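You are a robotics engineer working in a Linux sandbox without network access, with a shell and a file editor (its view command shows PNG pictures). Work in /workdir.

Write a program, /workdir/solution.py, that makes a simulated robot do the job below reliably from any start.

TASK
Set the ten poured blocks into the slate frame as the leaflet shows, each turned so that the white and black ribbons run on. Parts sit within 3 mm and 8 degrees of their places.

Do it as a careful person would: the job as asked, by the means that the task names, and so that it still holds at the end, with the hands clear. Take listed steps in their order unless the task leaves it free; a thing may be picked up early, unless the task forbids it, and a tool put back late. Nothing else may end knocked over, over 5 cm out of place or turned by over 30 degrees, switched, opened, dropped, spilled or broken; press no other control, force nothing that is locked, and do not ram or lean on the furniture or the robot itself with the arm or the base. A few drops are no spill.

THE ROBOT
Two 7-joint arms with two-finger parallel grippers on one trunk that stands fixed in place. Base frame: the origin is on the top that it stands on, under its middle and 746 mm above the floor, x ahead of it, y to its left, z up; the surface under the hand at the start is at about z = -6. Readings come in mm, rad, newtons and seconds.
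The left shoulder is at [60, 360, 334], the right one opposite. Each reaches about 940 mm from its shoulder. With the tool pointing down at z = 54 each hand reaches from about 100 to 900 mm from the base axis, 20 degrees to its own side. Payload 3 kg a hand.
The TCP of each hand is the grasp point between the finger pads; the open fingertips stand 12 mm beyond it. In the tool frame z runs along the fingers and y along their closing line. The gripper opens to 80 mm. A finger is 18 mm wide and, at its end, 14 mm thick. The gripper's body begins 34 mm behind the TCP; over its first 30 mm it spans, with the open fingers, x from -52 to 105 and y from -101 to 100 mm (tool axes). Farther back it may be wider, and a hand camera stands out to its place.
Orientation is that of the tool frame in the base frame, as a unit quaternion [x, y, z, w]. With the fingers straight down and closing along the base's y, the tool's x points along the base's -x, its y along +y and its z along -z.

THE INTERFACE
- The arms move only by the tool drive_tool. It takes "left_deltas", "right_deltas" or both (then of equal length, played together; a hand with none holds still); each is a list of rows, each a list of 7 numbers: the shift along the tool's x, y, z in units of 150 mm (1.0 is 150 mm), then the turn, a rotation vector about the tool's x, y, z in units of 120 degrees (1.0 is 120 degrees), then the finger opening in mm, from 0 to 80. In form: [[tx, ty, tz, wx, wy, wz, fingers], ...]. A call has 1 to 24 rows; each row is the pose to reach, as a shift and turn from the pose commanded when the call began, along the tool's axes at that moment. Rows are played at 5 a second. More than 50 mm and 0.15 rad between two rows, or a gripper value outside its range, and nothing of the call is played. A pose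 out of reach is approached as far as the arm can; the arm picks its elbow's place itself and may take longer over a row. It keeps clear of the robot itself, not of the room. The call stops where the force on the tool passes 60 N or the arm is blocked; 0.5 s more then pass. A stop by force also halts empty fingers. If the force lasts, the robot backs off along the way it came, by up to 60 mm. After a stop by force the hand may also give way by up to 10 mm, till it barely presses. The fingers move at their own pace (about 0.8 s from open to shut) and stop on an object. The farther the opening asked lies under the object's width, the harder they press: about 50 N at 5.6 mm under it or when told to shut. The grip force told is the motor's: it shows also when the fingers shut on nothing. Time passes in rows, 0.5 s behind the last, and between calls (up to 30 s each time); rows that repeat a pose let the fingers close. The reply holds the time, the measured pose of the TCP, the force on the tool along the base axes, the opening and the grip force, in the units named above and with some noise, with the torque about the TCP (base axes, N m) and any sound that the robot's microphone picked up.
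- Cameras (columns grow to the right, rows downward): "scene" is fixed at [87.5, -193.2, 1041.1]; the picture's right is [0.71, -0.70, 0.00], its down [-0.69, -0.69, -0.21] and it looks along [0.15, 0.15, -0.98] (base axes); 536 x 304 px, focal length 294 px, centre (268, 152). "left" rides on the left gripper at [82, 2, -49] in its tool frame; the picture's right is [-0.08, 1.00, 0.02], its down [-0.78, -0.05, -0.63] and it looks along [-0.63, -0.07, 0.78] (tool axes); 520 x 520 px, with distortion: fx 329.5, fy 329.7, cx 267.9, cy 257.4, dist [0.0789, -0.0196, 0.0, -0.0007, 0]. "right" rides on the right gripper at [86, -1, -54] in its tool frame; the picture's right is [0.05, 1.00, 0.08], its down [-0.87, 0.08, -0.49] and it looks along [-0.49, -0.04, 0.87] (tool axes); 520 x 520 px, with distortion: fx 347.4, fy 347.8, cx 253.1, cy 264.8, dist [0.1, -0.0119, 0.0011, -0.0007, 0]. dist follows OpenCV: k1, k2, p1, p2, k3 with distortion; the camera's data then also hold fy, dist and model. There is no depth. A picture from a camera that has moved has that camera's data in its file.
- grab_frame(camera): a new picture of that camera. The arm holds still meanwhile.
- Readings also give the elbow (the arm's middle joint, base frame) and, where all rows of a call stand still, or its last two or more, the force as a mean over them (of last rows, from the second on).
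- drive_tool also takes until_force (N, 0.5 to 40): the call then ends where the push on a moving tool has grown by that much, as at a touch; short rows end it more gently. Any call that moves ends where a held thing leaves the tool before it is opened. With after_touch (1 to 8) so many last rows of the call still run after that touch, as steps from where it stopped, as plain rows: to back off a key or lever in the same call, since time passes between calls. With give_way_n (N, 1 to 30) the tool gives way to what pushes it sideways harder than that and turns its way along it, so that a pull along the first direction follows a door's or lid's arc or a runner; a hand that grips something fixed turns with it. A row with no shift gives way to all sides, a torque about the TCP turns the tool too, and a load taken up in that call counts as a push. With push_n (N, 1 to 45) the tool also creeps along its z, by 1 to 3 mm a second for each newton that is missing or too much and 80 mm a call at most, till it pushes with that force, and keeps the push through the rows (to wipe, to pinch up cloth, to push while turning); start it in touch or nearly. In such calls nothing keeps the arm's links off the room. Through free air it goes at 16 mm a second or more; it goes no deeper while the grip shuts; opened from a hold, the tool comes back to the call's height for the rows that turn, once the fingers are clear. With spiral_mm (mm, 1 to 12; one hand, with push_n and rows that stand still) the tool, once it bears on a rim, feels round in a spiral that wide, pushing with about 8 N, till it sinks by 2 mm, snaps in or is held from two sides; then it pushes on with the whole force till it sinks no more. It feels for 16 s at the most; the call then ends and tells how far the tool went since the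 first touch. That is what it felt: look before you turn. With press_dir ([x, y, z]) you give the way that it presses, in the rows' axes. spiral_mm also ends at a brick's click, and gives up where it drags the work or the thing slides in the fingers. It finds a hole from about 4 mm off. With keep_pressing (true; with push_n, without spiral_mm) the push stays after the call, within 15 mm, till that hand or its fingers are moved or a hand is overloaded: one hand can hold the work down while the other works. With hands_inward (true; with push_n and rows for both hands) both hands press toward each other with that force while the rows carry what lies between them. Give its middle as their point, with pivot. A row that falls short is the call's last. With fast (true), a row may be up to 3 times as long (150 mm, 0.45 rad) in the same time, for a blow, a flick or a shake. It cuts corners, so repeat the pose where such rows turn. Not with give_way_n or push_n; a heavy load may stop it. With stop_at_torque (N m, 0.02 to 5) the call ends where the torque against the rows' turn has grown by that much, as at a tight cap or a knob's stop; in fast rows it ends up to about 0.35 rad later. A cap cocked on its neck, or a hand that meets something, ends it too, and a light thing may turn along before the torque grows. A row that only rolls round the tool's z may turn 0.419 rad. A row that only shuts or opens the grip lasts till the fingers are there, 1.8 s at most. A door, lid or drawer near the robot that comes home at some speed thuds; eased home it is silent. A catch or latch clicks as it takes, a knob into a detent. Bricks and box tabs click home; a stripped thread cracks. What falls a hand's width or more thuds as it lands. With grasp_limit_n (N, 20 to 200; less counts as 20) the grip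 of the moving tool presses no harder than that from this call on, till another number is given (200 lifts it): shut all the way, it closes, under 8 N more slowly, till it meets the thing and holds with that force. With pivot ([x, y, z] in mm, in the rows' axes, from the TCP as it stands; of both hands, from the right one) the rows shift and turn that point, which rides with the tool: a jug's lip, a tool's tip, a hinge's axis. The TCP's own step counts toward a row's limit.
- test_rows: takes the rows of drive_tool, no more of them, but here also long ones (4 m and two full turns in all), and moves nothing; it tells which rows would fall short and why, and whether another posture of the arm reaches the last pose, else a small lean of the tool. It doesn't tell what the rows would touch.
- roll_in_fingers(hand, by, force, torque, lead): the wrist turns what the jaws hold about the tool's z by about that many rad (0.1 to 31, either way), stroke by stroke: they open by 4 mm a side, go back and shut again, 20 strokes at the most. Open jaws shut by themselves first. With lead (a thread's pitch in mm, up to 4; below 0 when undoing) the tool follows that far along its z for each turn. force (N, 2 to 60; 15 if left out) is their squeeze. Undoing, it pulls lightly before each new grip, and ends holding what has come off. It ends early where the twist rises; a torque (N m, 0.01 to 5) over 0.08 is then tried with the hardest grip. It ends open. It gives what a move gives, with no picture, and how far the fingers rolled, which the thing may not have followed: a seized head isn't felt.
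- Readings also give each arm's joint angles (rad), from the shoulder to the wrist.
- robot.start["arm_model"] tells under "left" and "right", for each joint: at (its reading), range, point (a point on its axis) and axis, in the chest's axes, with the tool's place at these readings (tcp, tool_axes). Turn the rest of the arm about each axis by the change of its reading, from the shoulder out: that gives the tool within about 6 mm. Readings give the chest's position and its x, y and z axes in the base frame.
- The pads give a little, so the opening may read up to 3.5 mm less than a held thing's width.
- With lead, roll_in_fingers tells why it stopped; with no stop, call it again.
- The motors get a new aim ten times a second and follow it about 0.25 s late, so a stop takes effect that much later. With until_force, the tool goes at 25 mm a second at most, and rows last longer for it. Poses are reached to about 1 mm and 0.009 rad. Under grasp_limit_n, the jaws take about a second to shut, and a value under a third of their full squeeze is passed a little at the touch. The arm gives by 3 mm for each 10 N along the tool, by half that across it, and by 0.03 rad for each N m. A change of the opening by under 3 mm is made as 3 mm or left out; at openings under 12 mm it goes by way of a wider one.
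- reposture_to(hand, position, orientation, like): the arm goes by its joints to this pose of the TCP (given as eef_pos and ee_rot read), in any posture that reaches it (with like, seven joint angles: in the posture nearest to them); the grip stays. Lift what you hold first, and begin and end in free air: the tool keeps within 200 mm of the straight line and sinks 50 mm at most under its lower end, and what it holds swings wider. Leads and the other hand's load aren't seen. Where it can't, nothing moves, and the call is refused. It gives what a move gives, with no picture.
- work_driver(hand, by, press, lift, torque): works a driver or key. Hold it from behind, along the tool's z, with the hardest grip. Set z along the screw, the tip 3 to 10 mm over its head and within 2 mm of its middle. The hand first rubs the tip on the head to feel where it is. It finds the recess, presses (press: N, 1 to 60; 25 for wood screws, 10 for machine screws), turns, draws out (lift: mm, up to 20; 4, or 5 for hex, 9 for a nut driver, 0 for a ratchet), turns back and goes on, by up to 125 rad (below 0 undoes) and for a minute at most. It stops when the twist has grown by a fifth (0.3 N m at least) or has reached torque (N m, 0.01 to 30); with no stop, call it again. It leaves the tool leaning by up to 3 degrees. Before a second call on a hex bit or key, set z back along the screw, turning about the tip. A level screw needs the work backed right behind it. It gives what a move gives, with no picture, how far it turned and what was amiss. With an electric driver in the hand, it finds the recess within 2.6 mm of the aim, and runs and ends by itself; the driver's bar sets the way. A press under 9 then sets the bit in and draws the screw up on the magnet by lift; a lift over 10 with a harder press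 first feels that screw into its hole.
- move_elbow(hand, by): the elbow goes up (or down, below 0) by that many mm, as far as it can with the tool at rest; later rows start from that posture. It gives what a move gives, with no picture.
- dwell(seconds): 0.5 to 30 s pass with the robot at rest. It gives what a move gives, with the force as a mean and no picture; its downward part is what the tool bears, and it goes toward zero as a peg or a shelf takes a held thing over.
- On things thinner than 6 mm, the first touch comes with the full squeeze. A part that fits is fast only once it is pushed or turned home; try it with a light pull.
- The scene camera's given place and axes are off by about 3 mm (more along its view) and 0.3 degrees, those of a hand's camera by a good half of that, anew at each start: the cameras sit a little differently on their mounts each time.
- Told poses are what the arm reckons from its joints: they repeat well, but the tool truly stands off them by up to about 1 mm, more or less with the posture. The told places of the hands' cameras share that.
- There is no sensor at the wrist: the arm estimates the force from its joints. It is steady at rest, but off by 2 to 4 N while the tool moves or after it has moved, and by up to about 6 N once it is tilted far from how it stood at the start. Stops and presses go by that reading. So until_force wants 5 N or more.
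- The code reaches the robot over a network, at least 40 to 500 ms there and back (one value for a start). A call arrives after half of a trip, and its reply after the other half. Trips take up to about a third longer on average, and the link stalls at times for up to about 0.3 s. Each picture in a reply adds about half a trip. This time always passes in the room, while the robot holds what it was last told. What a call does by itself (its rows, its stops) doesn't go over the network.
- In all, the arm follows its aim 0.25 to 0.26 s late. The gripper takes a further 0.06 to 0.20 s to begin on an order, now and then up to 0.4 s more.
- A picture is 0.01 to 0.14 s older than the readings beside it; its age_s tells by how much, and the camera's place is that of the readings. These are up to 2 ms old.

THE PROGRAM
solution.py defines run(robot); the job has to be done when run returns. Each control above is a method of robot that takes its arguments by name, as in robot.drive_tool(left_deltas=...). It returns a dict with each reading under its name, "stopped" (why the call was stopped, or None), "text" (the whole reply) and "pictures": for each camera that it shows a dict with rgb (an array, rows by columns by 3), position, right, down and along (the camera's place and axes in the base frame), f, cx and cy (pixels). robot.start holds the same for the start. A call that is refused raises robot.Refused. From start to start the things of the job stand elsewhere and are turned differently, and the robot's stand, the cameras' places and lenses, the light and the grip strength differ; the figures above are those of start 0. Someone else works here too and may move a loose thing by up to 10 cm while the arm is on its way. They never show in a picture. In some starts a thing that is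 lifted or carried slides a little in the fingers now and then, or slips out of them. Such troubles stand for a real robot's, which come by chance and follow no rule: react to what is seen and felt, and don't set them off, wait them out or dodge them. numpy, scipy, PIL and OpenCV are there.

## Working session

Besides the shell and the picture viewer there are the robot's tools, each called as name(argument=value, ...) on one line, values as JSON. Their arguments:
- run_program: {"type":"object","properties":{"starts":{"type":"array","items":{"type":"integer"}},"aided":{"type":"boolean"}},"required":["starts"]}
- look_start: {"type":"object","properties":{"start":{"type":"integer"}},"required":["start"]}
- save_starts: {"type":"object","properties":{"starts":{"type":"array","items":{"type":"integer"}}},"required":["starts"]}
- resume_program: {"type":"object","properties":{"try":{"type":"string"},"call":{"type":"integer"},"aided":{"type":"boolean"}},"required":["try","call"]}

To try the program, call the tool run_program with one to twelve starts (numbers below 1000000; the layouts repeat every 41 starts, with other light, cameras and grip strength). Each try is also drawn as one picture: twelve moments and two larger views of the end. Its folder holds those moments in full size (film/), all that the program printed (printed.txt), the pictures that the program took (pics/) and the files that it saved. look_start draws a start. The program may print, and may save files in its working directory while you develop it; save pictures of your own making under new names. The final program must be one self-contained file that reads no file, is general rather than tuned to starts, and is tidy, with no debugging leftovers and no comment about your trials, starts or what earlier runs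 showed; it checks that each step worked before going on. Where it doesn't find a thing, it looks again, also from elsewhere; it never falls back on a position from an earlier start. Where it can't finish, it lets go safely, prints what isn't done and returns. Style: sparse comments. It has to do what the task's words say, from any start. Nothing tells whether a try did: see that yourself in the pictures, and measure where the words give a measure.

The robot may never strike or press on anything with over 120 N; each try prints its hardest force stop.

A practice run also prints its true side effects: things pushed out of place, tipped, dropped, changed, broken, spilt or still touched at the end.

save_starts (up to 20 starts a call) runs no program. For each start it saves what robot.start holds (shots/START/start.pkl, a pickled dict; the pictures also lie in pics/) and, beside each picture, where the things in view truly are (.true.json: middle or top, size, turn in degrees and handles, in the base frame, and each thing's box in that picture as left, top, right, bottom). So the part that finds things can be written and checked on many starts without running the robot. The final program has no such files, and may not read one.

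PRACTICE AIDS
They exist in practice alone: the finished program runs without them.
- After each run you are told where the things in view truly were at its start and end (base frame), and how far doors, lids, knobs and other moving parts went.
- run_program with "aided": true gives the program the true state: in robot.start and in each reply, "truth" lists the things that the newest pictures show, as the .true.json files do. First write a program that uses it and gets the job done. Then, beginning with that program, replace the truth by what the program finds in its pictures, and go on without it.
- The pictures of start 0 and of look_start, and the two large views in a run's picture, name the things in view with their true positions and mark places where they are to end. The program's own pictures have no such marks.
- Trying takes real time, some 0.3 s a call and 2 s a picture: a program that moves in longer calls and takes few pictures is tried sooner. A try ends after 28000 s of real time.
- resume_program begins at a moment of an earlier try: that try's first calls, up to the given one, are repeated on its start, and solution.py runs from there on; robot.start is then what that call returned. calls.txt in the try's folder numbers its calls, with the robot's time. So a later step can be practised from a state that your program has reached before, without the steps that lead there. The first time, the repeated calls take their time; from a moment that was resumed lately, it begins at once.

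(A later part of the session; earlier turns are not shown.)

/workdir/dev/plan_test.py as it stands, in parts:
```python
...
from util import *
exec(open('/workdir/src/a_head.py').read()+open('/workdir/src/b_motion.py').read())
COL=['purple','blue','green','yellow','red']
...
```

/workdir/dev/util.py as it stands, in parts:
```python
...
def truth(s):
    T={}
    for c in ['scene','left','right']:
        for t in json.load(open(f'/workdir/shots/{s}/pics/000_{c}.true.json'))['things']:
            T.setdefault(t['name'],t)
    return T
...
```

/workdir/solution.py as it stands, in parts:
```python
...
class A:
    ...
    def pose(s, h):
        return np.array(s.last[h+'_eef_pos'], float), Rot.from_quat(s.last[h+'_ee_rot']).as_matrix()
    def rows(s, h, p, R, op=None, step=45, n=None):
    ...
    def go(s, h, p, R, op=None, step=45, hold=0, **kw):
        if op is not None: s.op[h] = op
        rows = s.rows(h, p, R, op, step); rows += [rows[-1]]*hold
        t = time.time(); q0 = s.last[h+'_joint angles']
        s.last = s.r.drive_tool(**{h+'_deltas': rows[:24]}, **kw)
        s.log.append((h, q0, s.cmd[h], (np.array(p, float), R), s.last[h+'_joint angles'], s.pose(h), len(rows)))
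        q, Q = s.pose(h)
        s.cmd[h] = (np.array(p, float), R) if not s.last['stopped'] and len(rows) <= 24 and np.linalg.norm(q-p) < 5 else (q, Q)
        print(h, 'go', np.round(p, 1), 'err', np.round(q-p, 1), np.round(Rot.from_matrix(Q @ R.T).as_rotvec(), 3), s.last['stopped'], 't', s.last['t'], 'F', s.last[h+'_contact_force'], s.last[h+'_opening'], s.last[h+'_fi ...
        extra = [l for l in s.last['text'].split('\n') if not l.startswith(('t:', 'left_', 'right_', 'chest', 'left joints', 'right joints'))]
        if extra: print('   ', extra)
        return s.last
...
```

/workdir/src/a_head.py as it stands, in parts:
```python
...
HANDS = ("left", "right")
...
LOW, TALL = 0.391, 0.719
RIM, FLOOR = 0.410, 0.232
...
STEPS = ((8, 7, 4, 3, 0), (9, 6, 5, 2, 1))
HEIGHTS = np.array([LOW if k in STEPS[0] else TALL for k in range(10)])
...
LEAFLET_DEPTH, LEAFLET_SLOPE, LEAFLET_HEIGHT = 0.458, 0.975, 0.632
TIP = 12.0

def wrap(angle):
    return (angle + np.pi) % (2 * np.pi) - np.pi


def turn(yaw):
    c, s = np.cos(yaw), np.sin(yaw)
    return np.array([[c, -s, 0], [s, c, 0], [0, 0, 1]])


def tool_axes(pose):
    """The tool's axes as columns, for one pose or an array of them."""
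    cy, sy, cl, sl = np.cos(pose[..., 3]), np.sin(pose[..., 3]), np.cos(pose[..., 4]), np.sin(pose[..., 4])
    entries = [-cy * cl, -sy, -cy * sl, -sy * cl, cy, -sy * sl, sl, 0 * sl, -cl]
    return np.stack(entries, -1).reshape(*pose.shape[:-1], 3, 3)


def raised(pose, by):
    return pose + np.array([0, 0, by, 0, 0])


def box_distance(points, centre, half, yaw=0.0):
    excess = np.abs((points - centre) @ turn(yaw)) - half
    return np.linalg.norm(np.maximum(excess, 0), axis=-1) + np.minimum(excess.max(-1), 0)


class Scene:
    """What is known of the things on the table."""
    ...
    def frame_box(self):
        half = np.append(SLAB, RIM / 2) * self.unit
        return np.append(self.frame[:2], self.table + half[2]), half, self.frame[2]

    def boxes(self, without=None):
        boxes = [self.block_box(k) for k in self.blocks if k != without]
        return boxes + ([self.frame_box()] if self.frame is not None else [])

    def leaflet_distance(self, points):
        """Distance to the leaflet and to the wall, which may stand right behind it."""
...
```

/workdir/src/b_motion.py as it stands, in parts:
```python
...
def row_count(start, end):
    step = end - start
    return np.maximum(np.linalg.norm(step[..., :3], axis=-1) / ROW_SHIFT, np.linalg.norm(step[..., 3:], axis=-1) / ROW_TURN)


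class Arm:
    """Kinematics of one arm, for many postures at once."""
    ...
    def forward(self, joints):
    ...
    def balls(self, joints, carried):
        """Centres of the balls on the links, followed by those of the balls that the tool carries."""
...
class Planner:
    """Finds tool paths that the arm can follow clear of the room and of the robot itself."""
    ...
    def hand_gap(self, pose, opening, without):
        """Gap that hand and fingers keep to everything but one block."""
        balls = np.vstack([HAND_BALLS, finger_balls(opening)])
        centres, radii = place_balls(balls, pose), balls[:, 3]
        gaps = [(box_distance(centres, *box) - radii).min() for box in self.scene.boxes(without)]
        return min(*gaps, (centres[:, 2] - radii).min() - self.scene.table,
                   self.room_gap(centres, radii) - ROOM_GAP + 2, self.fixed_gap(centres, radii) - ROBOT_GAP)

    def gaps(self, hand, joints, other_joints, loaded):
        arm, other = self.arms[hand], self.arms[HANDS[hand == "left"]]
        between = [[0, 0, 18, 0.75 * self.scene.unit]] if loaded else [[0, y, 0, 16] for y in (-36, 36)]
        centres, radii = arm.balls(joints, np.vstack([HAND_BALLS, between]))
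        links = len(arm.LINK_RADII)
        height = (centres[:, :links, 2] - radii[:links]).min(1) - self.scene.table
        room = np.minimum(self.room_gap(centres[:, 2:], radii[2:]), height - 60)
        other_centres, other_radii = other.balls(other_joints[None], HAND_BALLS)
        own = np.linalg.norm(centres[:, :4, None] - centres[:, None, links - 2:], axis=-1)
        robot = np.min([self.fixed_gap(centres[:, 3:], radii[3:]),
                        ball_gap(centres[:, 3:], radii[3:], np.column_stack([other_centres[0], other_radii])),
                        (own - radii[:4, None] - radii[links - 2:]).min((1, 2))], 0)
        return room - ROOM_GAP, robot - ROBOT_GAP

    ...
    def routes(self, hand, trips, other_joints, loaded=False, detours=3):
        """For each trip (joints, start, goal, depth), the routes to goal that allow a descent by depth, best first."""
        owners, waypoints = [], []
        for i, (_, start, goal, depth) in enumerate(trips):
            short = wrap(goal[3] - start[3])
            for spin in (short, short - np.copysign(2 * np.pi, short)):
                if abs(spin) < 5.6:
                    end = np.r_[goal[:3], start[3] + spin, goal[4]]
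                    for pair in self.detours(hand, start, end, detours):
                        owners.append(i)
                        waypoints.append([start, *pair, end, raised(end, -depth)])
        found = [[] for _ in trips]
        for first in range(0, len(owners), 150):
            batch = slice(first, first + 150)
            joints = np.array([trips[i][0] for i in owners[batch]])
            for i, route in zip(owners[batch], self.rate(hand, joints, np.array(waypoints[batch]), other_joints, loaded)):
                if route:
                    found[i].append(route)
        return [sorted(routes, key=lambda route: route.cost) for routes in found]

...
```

```bash
cd /workdir/src; python3 - <<'E'
s=open('b_motion.py').read()
s=s.replace('''"""For each trip (joints, start, goal, depth), the routes to goal that allow a descent by depth, best first."""''','''"""For each trip (joints, start, goal, last), the routes by way of goal to last, best first."""''')
s=s.replace("for i, (_, start, goal, depth) in enumerate(trips):","for i, (_, start, goal, last) in enumerate(trips):")
s=s.replace("[start, *pair, end, raised(end, -depth)]","[start, *pair, end, end + last - goal]")
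s+='''

class Grip:
    """A way to take a block: from which side, with what lean, how far off its middle and how deep."""

    def __init__(self, side, lean, shift, deep):
        self.side, self.lean, self.shift, self.deep = side, lean, shift, deep

    def pose(self, scene, k, place):
        height = HEIGHTS[k] * scene.unit
        depth = min(height - 5, 17) if self.deep else (0.195 if HEIGHTS[k] == LOW else 0.265) * scene.unit
        yaw = place[3] + self.side * np.pi / 2
        ahead = turn(yaw)[:2, 0] * (self.shift + 6 * np.sin(self.lean))
        lowest = TIP * np.cos(self.lean) + 9 * abs(np.sin(self.lean))
        return np.r_[place[:2] + ahead, place[2] + height - depth + lowest, yaw, self.lean]

    def hover(self, scene, k, place, slanted):
        """The pose above the grip in which the block clears all others."""
        pose = self.pose(scene, k, place)
        rise = scene.table + (FLOOR + TALL) * scene.unit + 12 - place[2]
        pose[:2] += slanted * rise * np.tan(self.lean) * turn(pose[3])[:2, 0]
        return raised(pose, max(rise, 30))
'''
open('b_motion.py','w').write(s)
E
cat > d_job.py <<'E'


# ---------------------------------------------------------------- the job

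class Setback(Exception):
    """A step did not work out; the scene has to be looked at again."""


class Transfer:
    def __init__(self, cost, hand, grip, opening, slanted, route, place):
        self.cost, self.hand, self.grip, self.opening = cost, hand, grip, opening
        self.slanted, self.route, self.place = slanted, route, place


class Mover:
    """Drives the arms. One arm works at a time while the other is parked."""

    def __init__(self, robot, scene):
        self.robot, self.state, self.scene = robot, robot.start, scene
        self.arms = {hand: Arm(hand, robot.start) for hand in HANDS}
        self.planner = Planner(scene, self.arms)
        self.opening = dict.fromkeys(HANDS, 80.0)
        self.parks = {}

    def joints(self, hand):
        return np.array(self.state[hand + "_joint angles"])

    def rotation(self, hand):
        return Rotation.from_quat(self.state[hand + "_ee_rot"])

    def pose(self, hand):
        axes = self.rotation(hand).as_matrix()
        return np.r_[self.state[hand + "_eef_pos"], np.arctan2(-axes[0, 1], axes[1, 1]), np.arctan2(axes[2, 0], -axes[2, 2])]

    def width(self, hand):
        return self.state[hand + "_opening"]

    def rows(self, hand, poses):
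        back = self.rotation(hand).inv()
        shifts = back.apply(poses[:, :3] - self.pose(hand)[:3]) / 150
        turns = (back * Rotation.from_matrix(tool_axes(poses))).as_rotvec() / np.radians(120)
        return {hand + "_deltas": np.column_stack([shifts, turns, np.full(len(poses), self.opening[hand])]).tolist()}

    def between(self, hand, waypoints, pace):
        """Poses from here through the waypoints, pace times a full row apart."""
        last, poses = self.pose(hand), []
        last[3] = waypoints[0][3] - wrap(waypoints[0][3] - last[3])
        for pose in waypoints:
            count = max(1, int(np.ceil(row_count(last, pose) / pace)))
            poses.extend(np.linspace(last, pose, count + 1)[1:])
            last = pose
        return np.array(poses)

    def drive(self, hand, waypoints, pace=1.0, **options):
        """Returns whether the last waypoint was reached without a stop."""
        poses = self.between(hand, waypoints, pace)
        for chunk in np.array_split(poses, np.ceil(len(poses) / 22)):
            self.state = self.robot.drive_tool(**self.rows(hand, chunk), **options)
            miss = self.pose(hand) - chunk[-1]
            if self.state["stopped"] or np.linalg.norm(miss[:3]) > 4 or abs(wrap(miss[3:])).max() > 0.025:
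                return False
        return True

    def move(self, hand, waypoints, pace=1.0):
        if not self.drive(hand, waypoints, pace):
            raise Setback(f"the {hand} hand fell short: {self.state['stopped'] or 'out of reach'}")

    def set_fingers(self, hand, opening):
        self.opening[hand] = float(opening)
        self.state = self.robot.drive_tool(**{hand + "_deltas": [[0.0] * 6 + [self.opening[hand]]] * 2})

    def allowed(self, hand, route):
        poses = self.between(hand, route.waypoints, 8)
        return len(poses) <= 24 and "short" not in self.robot.test_rows(**self.rows(hand, poses))["text"]

    def find_route(self, hand, goals, loaded=False):
        """The best route to any of the goals (hover, last) that the robot agrees to, and that goal's index."""
        trips = [(self.joints(hand), self.pose(hand), *goal) for goal in goals]
        for detours in (3, 40 // len(goals) + 8):
            found = self.planner.routes(hand, trips, self.joints(other(hand)), loaded, detours)
            ranked = sorted(((route, i) for i, routes in enumerate(found) for route in routes[:6]), key=lambda r: r[0].cost)
            for route, i in ranked[:10]:
                if self.allowed(hand, route):
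                    return route, i
        return None, None

    def go(self, hand, goals):
        """Goes to the handiest of the poses; returns whether any could be reached."""
        route, _ = self.find_route(hand, [(goal, goal) for goal in goals])
        if route:
            self.move(hand, route.waypoints[:-1])
        return route is not None

    def raise_elbow(self, hand):
        arm, joints = self.arms[hand], self.joints(hand)
        shoulder, elbow, wrist = arm.forward(joints[None])[2][0, [1, 3, 5]]
        across = np.cross(wrist - shoulder, [0, 0, 1])
        if abs((elbow - shoulder) @ across) > 110 * np.linalg.norm(across):
            self.state = self.robot.move_elbow(hand=hand, by=150)

    def park(self, hand):
        if hand in self.parks and np.linalg.norm(self.pose(hand)[:3] - self.parks[hand][0][:3]) < 20:
            return
        self.opening[hand] = 80.0
        base = self.arms[hand].base
        for outward in (0.35, 0, -0.4, -0.8, -1.1):
            yaw = outward * np.sign(base[1])
            pose = np.r_[base + 300 * turn(yaw)[:2, 0], 520, yaw, 0.45]
            if self.go(hand, [pose]):
                self.raise_elbow(hand)
                self.parks[hand] = pose, self.joints(hand)
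                return
        raise Setback(f"the {hand} arm finds no way to park")

    def is_parked(self, hand):
        return hand in self.parks and np.linalg.norm(self.pose(hand)[:3] - self.parks[hand][0][:3]) < 20


class Job:
    def __init__(self, robot):
        self.scene = Scene()
        self.mover = Mover(robot, self.scene)
        self.planner = self.mover.planner
        self.eyes = Eyes(robot, self.scene)
        self.seated = set()
        self.calibrated = set()
        self.held = None
        self.on_table = []

    # ---- looking

    def look(self, hand):
        return self.eyes.take(hand, self.mover.state)

    def look_at(self, hand, target, distance, yaws, leans):
        """A picture with the target a little behind its middle, away from the fingers; None if out of reach."""
        position, aim = self.eyes.mounts[hand]
        poses = np.array([[0, 0, 0, yaw, lean] for yaw in yaws for lean in leans], float)
        poses[:, :3] = target - tool_axes(poses) @ (position + distance * aim)
        self.mover.park(other(hand))
        self.mover.opening[hand] = 80.0
        return self.look(hand) if self.mover.go(hand, poses) else None

    def hands_by_reach(self, point):
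        return sorted(HANDS, key=lambda hand: abs(np.linalg.norm(point[:2] - self.mover.arms[hand].base) - 480))

    def bearing(self, hand, point):
        x, y = point[:2] - self.mover.arms[hand].base
        return np.arctan2(y, x)

    def find_leaflet(self):
        mover, views = self.mover, []
        for hand in HANDS:
            mover.move(hand, [raised(mover.pose(hand), max(0, 430 - mover.pose(hand)[2]))])
        for left, right in FIRST_LOOKS:
            stations = {"left": np.array(left), "right": np.array(right)}
            for hand in sorted(HANDS, key=lambda hand: abs(mover.pose(hand)[1] - stations[hand][1])):
                mover.go(hand, [stations[hand]])
            views += [self.look(hand) for hand in HANDS]
            if self.eyes.find_leaflet(views):
                return views
        raise Setback("the leaflet was not found")

    def read_leaflet(self, views):
        panel, yaw = self.eyes.panel_centre(), self.scene.leaflet[2] + np.pi / 2
        for distance, hand in product((230, 280), self.hands_by_reach(panel)):
            view = self.look_at(hand, panel, distance, yaw + np.array([0, -0.15, 0.15]), (-0.3, -0.1))
            if view and self.eyes.read_leaflet(view, views):
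                return
        raise Setback("the leaflet could not be read")

    def calibrate(self, hand):
        """Looks at the frame from several sides, for its size and place and for the camera's true mount."""
        centre = self.scene.frame_box()[0]
        bearing, views = self.bearing(hand, centre), []
        for yaws, leans in (((-1.5, -1.2), (0.3, 0.1)), ((0, -0.3, 0.3), (0.6, 0.75)), ((1.5, 1.2), (0.3, 0.1)),
                            ((0.3, 0, 0.6), (-0.15, 0))):
            views.append(self.look_at(hand, centre, 260, bearing + np.array(yaws), leans))
        if not self.eyes.calibrate(hand, [view for view in views if view], first=not self.calibrated):
            raise Setback("the frame could not be measured")
        self.calibrated.add(hand)

    def survey(self, views):
        """Finds the frame and all blocks, looking from further places as long as something is missing."""
        if self.eyes.survey(views, self.seated):
            return
        for target in SEARCH_TARGETS:
            target = np.append(target, self.scene.table)
            for hand in self.hands_by_reach(target):
                view = self.look_at(hand, target, 480, self.bearing(hand, target) + np.array([0, -0.6, 0.6]), (0.3, 0.55))
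                if view:
                    views.append(view)
                    break
            if self.eyes.survey(views, self.seated):
                return
        raise Setback("not everything was found")

    def overview(self):
        for hand in HANDS:
            self.mover.park(hand)
        return [self.look(hand) for hand in HANDS]

    # ---- planning

    def openings(self, k, grip, place):
        """The widest finger opening and the kinds of approach that leave room round a block."""
        pose = grip.pose(self.scene, k, place)
        for spare in (14, 9, 5):
            opening = self.scene.unit + spare
            if self.planner.hand_gap(pose, opening, k) < 1.5:
                continue
            for slanted in ((False, True) if abs(grip.lean) > 0.25 else (False,)):
                way = np.linspace(pose, grip.hover(self.scene, k, place, slanted), 5)[1:]
                if all(self.planner.hand_gap(step, opening, k) > 1.5 for step in way):
                    return opening, slanted
        return None

    def transfers(self, k, grips, places, detours, hands=HANDS, from_park=False):
        """Ways to take block k to one of the places, cheapest first."""
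        scene, mover, options = self.scene, self.mover, []
        source = scene.blocks[k]
        usable = [(grip, *room) for grip in grips if (room := self.openings(k, grip, source))]
        for hand in hands:
            start = mover.parks[hand][::-1] if from_park else (mover.joints(hand), mover.pose(hand))
            idle = mover.parks[other(hand)][1]
            trips = [(*start, grip.hover(scene, k, source, slanted), grip.pose(scene, k, source)) for grip, _, slanted in usable]
            picks = [(routes[0], *use) for routes, use in zip(self.planner.routes(hand, trips, idle, False, detours), usable) if routes]
            picks = sorted(picks, key=lambda pick: pick[0].cost)[:max(2, 16 // len(places))]
            pairs = [(pick, place) for pick in picks for place in places
                     if self.planner.hand_gap(raised(pick[1].pose(scene, k, place), 2), scene.unit + 6, k) > 0]
            trips = [(route.joints, route.waypoints[2], grip.hover(scene, k, place, False), grip.pose(scene, k, place))
                     for (route, grip, _, _), place in pairs]
            for routes, ((route, grip, opening, slanted), place) in zip(self.planner.routes(hand, trips, idle, True, detours), pairs):
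                if routes:
                    cost = route.cost + routes[0].cost + 60 * abs(grip.lean) + abs(grip.shift) + 2 * (scene.unit + 14 - opening)
                    cost += 0 if from_park or mover.is_parked(other(hand)) else 25
                    options.append(Transfer(cost, hand, grip, opening, slanted, route, place))
        return sorted(options, key=lambda option: option.cost)

    def direct(self, k, from_park=False):
        options = []
        for leans, detours in (((0,), 3), ((0, 0.15, -0.15, 0.3), 10)):
            grips = [Grip(side, lean, 0, False) for side in range(4) for lean in leans]
            options += self.transfers(k, grips, [self.scene.seat(k)], detours, from_park=from_park)
            if any(option.cost < 80 for option in options):
                break
        return sorted(options, key=lambda option: option.cost)

    def free_spots(self, k):
        """Clear places amid the things on the table, best first."""
        scene = self.scene
        hull = cv2.convexHull(np.float32(self.on_table))
        grid = np.array([[x, y, scene.table + 5] for x in range(100, 800, 20) for y in range(-500, 640, 20)
                         if cv2.pointPolygonTest(hull, (x, y), True) > 15])
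        room = np.min([box_distance(grid, *box) for box in scene.boxes(k)] + [scene.leaflet_distance(grid) - 50], 0)
        reach = np.array([np.linalg.norm(grid[:, :2] - arm.base, axis=1) for arm in self.mover.arms.values()])
        awkward = (np.maximum(310 - reach, 0) + np.maximum(reach - 720, 0)).sum(0) + np.maximum(230 - grid[:, 0], 0)
        way = sum(np.linalg.norm(grid[:, :2] - end[:2], axis=1) for end in (scene.blocks[k], scene.seat(k)))
        cost = awkward + 0.1 * way + 3 * np.maximum(80 - room, 0)
        spots = []
        for i in np.argsort(cost):
            if room[i] > 0.75 * scene.unit + 15 and all(np.linalg.norm(grid[i, :2] - spot) > 100 for spot in spots):
                spots.append(grid[i, :2])
        return spots[:6]

    def relays(self, k, onward=True):
        """Ways to set block k down on a free spot, from which it can then go to its pocket."""
        scene, source = self.scene, self.scene.blocks[k]
        grips = [Grip(side, lean, shift, True) for side in range(4)
                 for lean in (0, 0.25, -0.2, 0.5, -0.35, 0.7) for shift in (0, -8, 8)]
        for spot in self.free_spots(k):
            places = [np.r_[spot, scene.table, scene.frame[2] + i * np.pi / 2] for i in range(4)]
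            for option in self.transfers(k, grips, places, 8)[:6]:
                scene.blocks[k] = option.place
                leads_on = not onward or self.direct(k, from_park=True)
                scene.blocks[k] = source
                if leads_on:
                    yield option

    # ---- handling

    def approach(self, k, options):
        """Brings a hand over the block by the first option that the robot agrees to."""
        scene, mover = self.scene, self.mover
        for option, _ in zip(options, range(12)):
            hand, source = option.hand, scene.blocks[k]
            mover.park(other(hand))
            route = option.route
            if hand not in self.calibrated:
                self.calibrate(hand)
                raise Setback("planning anew")
            if mover.allowed(hand, route):
                mover.opening[hand] = option.opening
                mover.move(hand, route.waypoints[:-1])
                return option
        return None

    def pick(self, k, option):
        scene, mover, hand, grip = self.scene, self.mover, option.hand, option.grip
        expected = scene.blocks[k]
        if not self.eyes.locate_block(self.look(hand), k):
            raise Setback(f"block {k} is not where it was")
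        source = scene.blocks[k]
        if np.linalg.norm(source[:2] - expected[:2]) > 10 or abs(wrap(source[3] - expected[3])) > 0.15:
            return False
        pose, hover = grip.pose(scene, k, source), grip.hover(scene, k, source, option.slanted)
        near = pose + (hover - pose) * 18 / (hover[2] - pose[2])
        mover.move(hand, [hover, near], 0.6)
        if not mover.drive(hand, [pose], 0.09, until_force=9):
            raise Setback(f"the fingers met something over block {k}")
        mover.set_fingers(hand, 0)
        if abs(mover.width(hand) - scene.unit + 1) > 3.5:
            raise Setback(f"block {k} was not caught")
        self.held = hand, k, source, pose
        mover.move(hand, [raised(pose, 4), hover], 0.5)
        return True

    def carry(self, k, option, place):
        scene, mover, hand = self.scene, self.mover, option.hand
        goal = option.grip.hover(scene, k, place, False), option.grip.pose(scene, k, place)
        route, _ = mover.find_route(hand, [goal], loaded=True)
        if route is None:
            raise Setback(f"there is no way to carry block {k}")
        mover.move(hand, route.waypoints[:-1])

    def release(self, hand, rise):
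        self.mover.set_fingers(hand, self.scene.unit + 7)
        self.held = None
        self.mover.move(hand, [raised(self.mover.pose(hand), rise)], 0.6)

    def set_down(self, k, option):
        hand, mover = option.hand, self.mover
        self.carry(k, option, option.place)
        pose = option.grip.pose(self.scene, k, option.place)
        mover.move(hand, [raised(pose, 12)], 0.6)
        mover.drive(hand, [raised(pose, -6)], 0.05, until_force=6)
        self.scene.blocks[k] = option.place
        self.release(hand, 50)

    def insert(self, k, option):
        scene, mover, hand = self.scene, self.mover, option.hand
        self.carry(k, option, scene.seat(k))
        depth = (RIM - FLOOR) * scene.unit
        for attempt in range(4):
            seated = self.eyes.seated_pose(self.look(hand), k, option.grip, mover.pose(hand))
            if seated is None:
                raise Setback(f"block {k} or the frame is not where it should be")
            level = np.r_[seated[:2], mover.pose(hand)[2], seated[3:]]
            mover.move(hand, [level, raised(seated, depth + 7)], 0.5)
            for gap in (4.5, 3):
                mover.move(hand, [raised(seated, depth + gap)], 0.5)
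            miss = mover.pose(hand) - seated
            mover.drive(hand, [raised(seated, -3)], 0.045, until_force=6)
            print("insert", k, attempt, np.round(miss, 2), np.round(mover.pose(hand) - seated, 2), mover.state[hand + "_contact_force"])
            if mover.pose(hand)[2] - seated[2] > depth / 2 and attempt:
                mover.state = mover.robot.drive_tool(**{hand + "_deltas": [[0.0] * 7] * 3}, push_n=9, spiral_mm=3)
                print(mover.state["text"].split("\n")[-3:], mover.state["stopped"], np.round(mover.pose(hand) - seated, 2))
            if mover.pose(hand)[2] - seated[2] < depth / 2:
                scene.blocks[k] = scene.seat(k)
                self.release(hand, 55)
                if not self.eyes.is_seated(self.look(hand), k):
                    raise Setback(f"block {k} does not sit right")
                self.seated.add(k)
                return
            mover.move(hand, [raised(mover.pose(hand), 30)], 0.5)
        raise Setback(f"block {k} does not go in")

    def advance(self, waiting):
        """Does one transfer for one of the waiting blocks."""
        for k in waiting:
            for options, put in ((self.direct, self.insert), (self.relays, self.set_down)):
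                option = self.approach(k, options(k))
                if option:
                    print("block", k, option.hand, put.__name__, round(option.cost), vars(option.grip), option.opening, option.slanted, self.mover.state["t"])
                    if self.pick(k, option):
                        put(k, option)
                        self.mover.raise_elbow(option.hand)
                    return
        raise Setback("no block can be reached")

    def recover(self):
        mover = self.mover
        if self.held:
            hand = self.held[0]
            mover.set_fingers(hand, 70)
            self.held = None
        for hand in HANDS:
            if mover.pose(hand)[2] < 90:
                mover.drive(hand, [raised(mover.pose(hand), 50)])
        self.survey(self.overview())

    def run(self):
        views = self.find_leaflet()
        views += self.overview()
        self.read_leaflet(views)
        self.survey(views)
        scene = self.scene
        x, y, yaw, width = scene.leaflet
        self.on_table = [[0, 0], *(place[:2] for place in scene.blocks.values()),
                         *([x, y] + side * width * turn(yaw)[:2, 0] for side in (-0.5, 0.5))]
        for step in STEPS:
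            for _ in range(20):
                waiting = [k for k in step if k not in self.seated]
                if not waiting:
                    break
                try:
                    self.advance(waiting)
                except Setback as setback:
                    print(setback, self.mover.state["t"])
                    if "anew" not in str(setback):
                        print(self.mover.state["text"])
                        self.recover()
        self.overview()
        print("seated", sorted(self.seated))


FIRST_LOOKS = (((330, 260, 500, -0.25, 0.3), (300, -110, 500, 0.25, 0.3)),)
SEARCH_TARGETS = ((250, 0), (600, 400), (150, 150), (150, -150), (400, -300), (300, 520))


def run(robot):
    Job(robot).run()
E
cat >> a_head.py <<'E'
E
python3 - <<'E'
s=open('/workdir/src/a_head.py').read()
s=s.replace('''def wrap(angle):''','''def other(hand):
    return HANDS[hand == "left"]


def wrap(angle):''')
open('/workdir/src/a_head.py','w').write(s)
s=open('/workdir/src/b_motion.py').read()
s=s.replace('''arm, other = self.arms[hand], self.arms[HANDS[hand == "left"]]''','''arm = self.arms[hand]''').replace("other.balls(","self.arms[other(hand)].balls(")
open('/workdir/src/b_motion.py','w').write(s)
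E
cat > ../dev/aided_eyes.py <<'E'

import pickle
COL = ['purple', 'blue', 'green', 'yellow', 'red']
def tname(k): return ('low ' if k in STEPS[0] else 'tall ') + COL[k // 2] + ' block'

class Eyes:
    def __init__(self, robot, scene):
        self.robot, self.scene, self.mounts, self.n = robot, scene, {}, 0
        self.truth = {t['name']: t for t in robot.start['truth']}
        for hand in HANDS:
            c = robot.start['pictures'][hand]; back = Rotation.from_quat(robot.start[hand + '_ee_rot']).inv()
            aim = back.apply(c['along'] - 0.12 * c['down'])
            self.mounts[hand] = back.apply(c['position'] - robot.start[hand + '_eef_pos']), aim / np.linalg.norm(aim)
    def take(self, hand, state):
        import sys
        r = self.robot.grab_frame(camera=hand)
        seen = {t['name']: t for t in r['truth']}
        self.truth.update(seen)
        rec = dict(hand=hand, picture=r['pictures'][hand], state={k: v for k, v in state.items() if k not in ('pictures', 'text')}, seen=seen, truth=dict(self.truth), by=[sys._getframe(i).f_code.co_name for i in (2, 3)], k=sys._getframe(2).f_locals.get('k'), option=sys._getframe(2).f_locals.get('option') and vars(sys._getframe(2).f_locals['option'].grip))
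        pickle.dump(rec, open('v%03d.pkl' % self.n, 'wb')); self.n += 1
        return rec
    def place(self, k):
        t = self.truth[tname(k)]
        return np.r_[t['centre'][:2], max(self.scene.table, t['foot_top_z'][0]) if t['foot_top_z'][0] > self.scene.table + 2 else self.scene.table, np.radians(t['yaw'])]
    def find_leaflet(self, views):
        L = self.truth['leaflet']; a = np.radians(L['yaw'])
        self.scene.leaflet = np.r_[np.array(L['centre'][:2]) - turn(a)[:2, 1] * L['size'][1] / 2, a, L['size'][0]]
        return True
    def panel_centre(self):
        x, y, yaw, w = self.scene.leaflet
        return np.array([x, y, self.scene.table]) + turn(yaw) @ [0.2375, 0.158 * np.cos(LEAFLET_SLOPE), 0.158 * np.sin(LEAFLET_SLOPE)] * w
    def read_leaflet(self, view, views): return True
    def calibrate(self, hand, views, first): return True
    def survey(self, views, seated):
        F = self.truth['slate frame']; S = self.scene
        S.unit = F['size'][0] / 6.218; S.table = (sum(F['foot_top_z']) - RIM * S.unit) / 2; S.frame = np.r_[F['centre'][:2], np.radians(F['yaw'])]
        for k in range(10):
            if tname(k) in self.truth: S.blocks[k] = self.place(k)
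        return len(S.blocks) == 10
    def locate_block(self, view, k):
        self.survey([], None)
        return self.truth[tname(k)]['tilt'] < 5
    def seated_pose(self, view, k, grip, pose):
        self.survey([], None)
        b, seat = self.truth[tname(k)], self.scene.seat(k)
        if b['foot_top_z'][0] < self.scene.table + 25: return None
        d = seat - self.place(k); d[3] = wrap(d[3])
        print('   in hand', np.round(d, 2), b['tilt'], np.round(grip.pose(self.scene, k, seat) - pose, 2))
        return np.r_[pose[:3] + d[:3], pose[3] + d[3], pose[4]]
    def is_seated(self, view, k):
        d = self.scene.seat(k) - self.place(k); d[3] = wrap(d[3]); print('   seated', np.round(d, 2))
        return abs(d[:3]).max() < 3
E
cd ..; cat src/a_head.py src/b_motion.py dev/aided_eyes.py src/d_job.py > solution.py; python3 -c "import solution"
```

```text
(no output)
```

run_program(starts=[0], aided=true)

```text
start 0: the program crashed; ended at 257 s after 311 calls; force stops 0; side effects: none; picture: runs/007_start0/film.png
truly, at the start (base frame, mm): slate frame middle [359.0, 7.0, 2.0], turned -96.0 degrees; low purple block middle [353.0, 318.0, 2.0], turned -106.0 degrees; tall purple block middle [86.0, -169.0, 9.0], turned 106.0 degrees; tall blue block middle [495.0, 5.0, 9.0], turned -135.0 degrees; low blue block middle [237.0, -7.0, 2.0], turned 143.0 degrees; low green block middle [241.0, 128.0, 2.0], turned 9.0 degrees; tall green block middle [449.0, 333.0, 9.0], turned -112.0 degrees; tall yellow block middle [174.0, -270.0, 9.0], turned -21.0 degrees; low yellow block middle [413.0, -225.0, 2.0], turned -139.0 degrees; low red block middle [145.0, -51.0, 2.0], turned -16.0 degrees; tall red block middle [175.0, 262.0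, 9.0], turned 53.0 degrees; leaflet middle [640.0, -27.0, 132.0], turned -95.0 degrees
truly, at the end (base frame, mm): slate frame middle [357.0, 11.0, 2.0], turned -97.0 degrees; low purple block middle [401.0, 107.0, 12.0], turned -97.0 degrees; tall purple block middle [86.0, -169.0, 9.0], turned 106.0 degrees; tall blue block middle [495.0, 5.0, 9.0], turned -135.0 degrees; low blue block middle [344.0, 63.0, 12.0], turned -97.0 degrees; low green block middle [388.0, 7.0, 12.0], turned -97.0 degrees; tall green block middle [449.0, 333.0, 9.0], turned -112.0 degrees; tall yellow block middle [174.0, -270.0, 9.0], turned -21.0 degrees; low yellow block middle [332.0, -36.0, 12.0], turned -97.0 degrees; low red block middle [377.0, -93.0, 12.0], turned -97.0 degrees; tall red block middle [326.0, -87.0, 19.0], turned -97.0 degrees; leaflet middle [640.0, -27.0, 132.0], turned -95.0 degrees
 -0.000e+00]
insert 9 0 [ 0.53  0.21 10.64  0.    0.  ] [ 0.03  0.51  5.74 -0.01 -0.  ] [-0.5, -0.3, 0.3]
   in hand [-9.300e-01  3.900e-01 -3.634e+01  2.000e-02] 0 [-1.030e+00 -1.100e-01 -3.635e+01  1.000e-02  0.000e+00]
insert 9 1 [ 5.300e-01  1.110e+00  1.084e+01 -1.000e-02 -1.000e-02] [ 0.13 -0.39  0.14 -0.    0.  ] [-1.3, -1.2, 1.4]
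   seated [ 0.07  0.39 -0.34  0.  ]
the right arm finds no way to park 247.1
t: 247.1
left_eef_pos: [342.7, 462.8, 519.7]
left_ee_rot: [-0.169, 0.96, -0.036, -0.219]
left_contact_force: [-2.5, -0.9, -2.3]
left_moment: [-0.19, 0.01, 0.21]
left_opening: 80.0
left_finger_force: 0.0
left_joint angles: [-0.164, -0.48, -0.134, 2.021, -0.037, 2.044, 0.07]
left_elbow: [-14.1, 359.1, 652.0]
right_eef_pos: [325.9, -86.3, 90.1]
right_ee_rot: [0.747, 0.665, 0.001, 0.001]
right_contact_force: [-2.2, -1.0, 0.2]
right_moment: [0.11, -0.26, -0.14]
right_opening: 49.9
right_finger_force: 0.0
right_joint angles: [-0.613, 0.356, 1.23, 2.717, -0.874, 0.445, -3.178]
right_elbow: [215.9, -374.8, 620.0]
right joints allow a turn about the tool's z of: [5.76, -0.698]
chest position: [0.2, 0.1, 334.0]
chest axes: [[1.0, -0.0001, 0.0], [0.0001, 1.0, 0.0], [0.0, 0.0, 1.0]]
Traceback (most recent call last):
  File "solution.py", line 786, in run
    self.advance(waiting)
    ~~~~~~~~~~~~^^^^^^^^^
  File "solution.py", line 751, in advance
    option = self.approach(k, options(k))
  File "solution.py", line 666, in approach
    mover.park(other(hand))
    ~~~~~~~~~~^^^^^^^^^^^^^
  File "solution.py", line 492, in park
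    raise Setback(f"the {hand} arm finds no way to park")
<run_path>.Setback: the right arm finds no way to park

During handling of the above exception, another exception occurred:

Traceback (most recent call last):
  File "solution.py", line 801, in run
    Job(robot).run()
    ~~~~~~~~~~~~~~^^
  File "solution.py", line 791, in run
    self.recover()
    ~~~~~~~~~~~~^^
  File "solution.py", line 769, in recover
    self.survey(self.overview())
                ~~~~~~~~~~~~~^^
  File "solution.py", line 579, in overview
    self.mover.park(hand)
    ~~~~~~~~~~~~~~~^^^^^^
  File "solution.py", line 492, in park
    raise Setback(f"the {hand} arm finds no way to park")
<run_path>.Setback: the right arm finds no way to park
```

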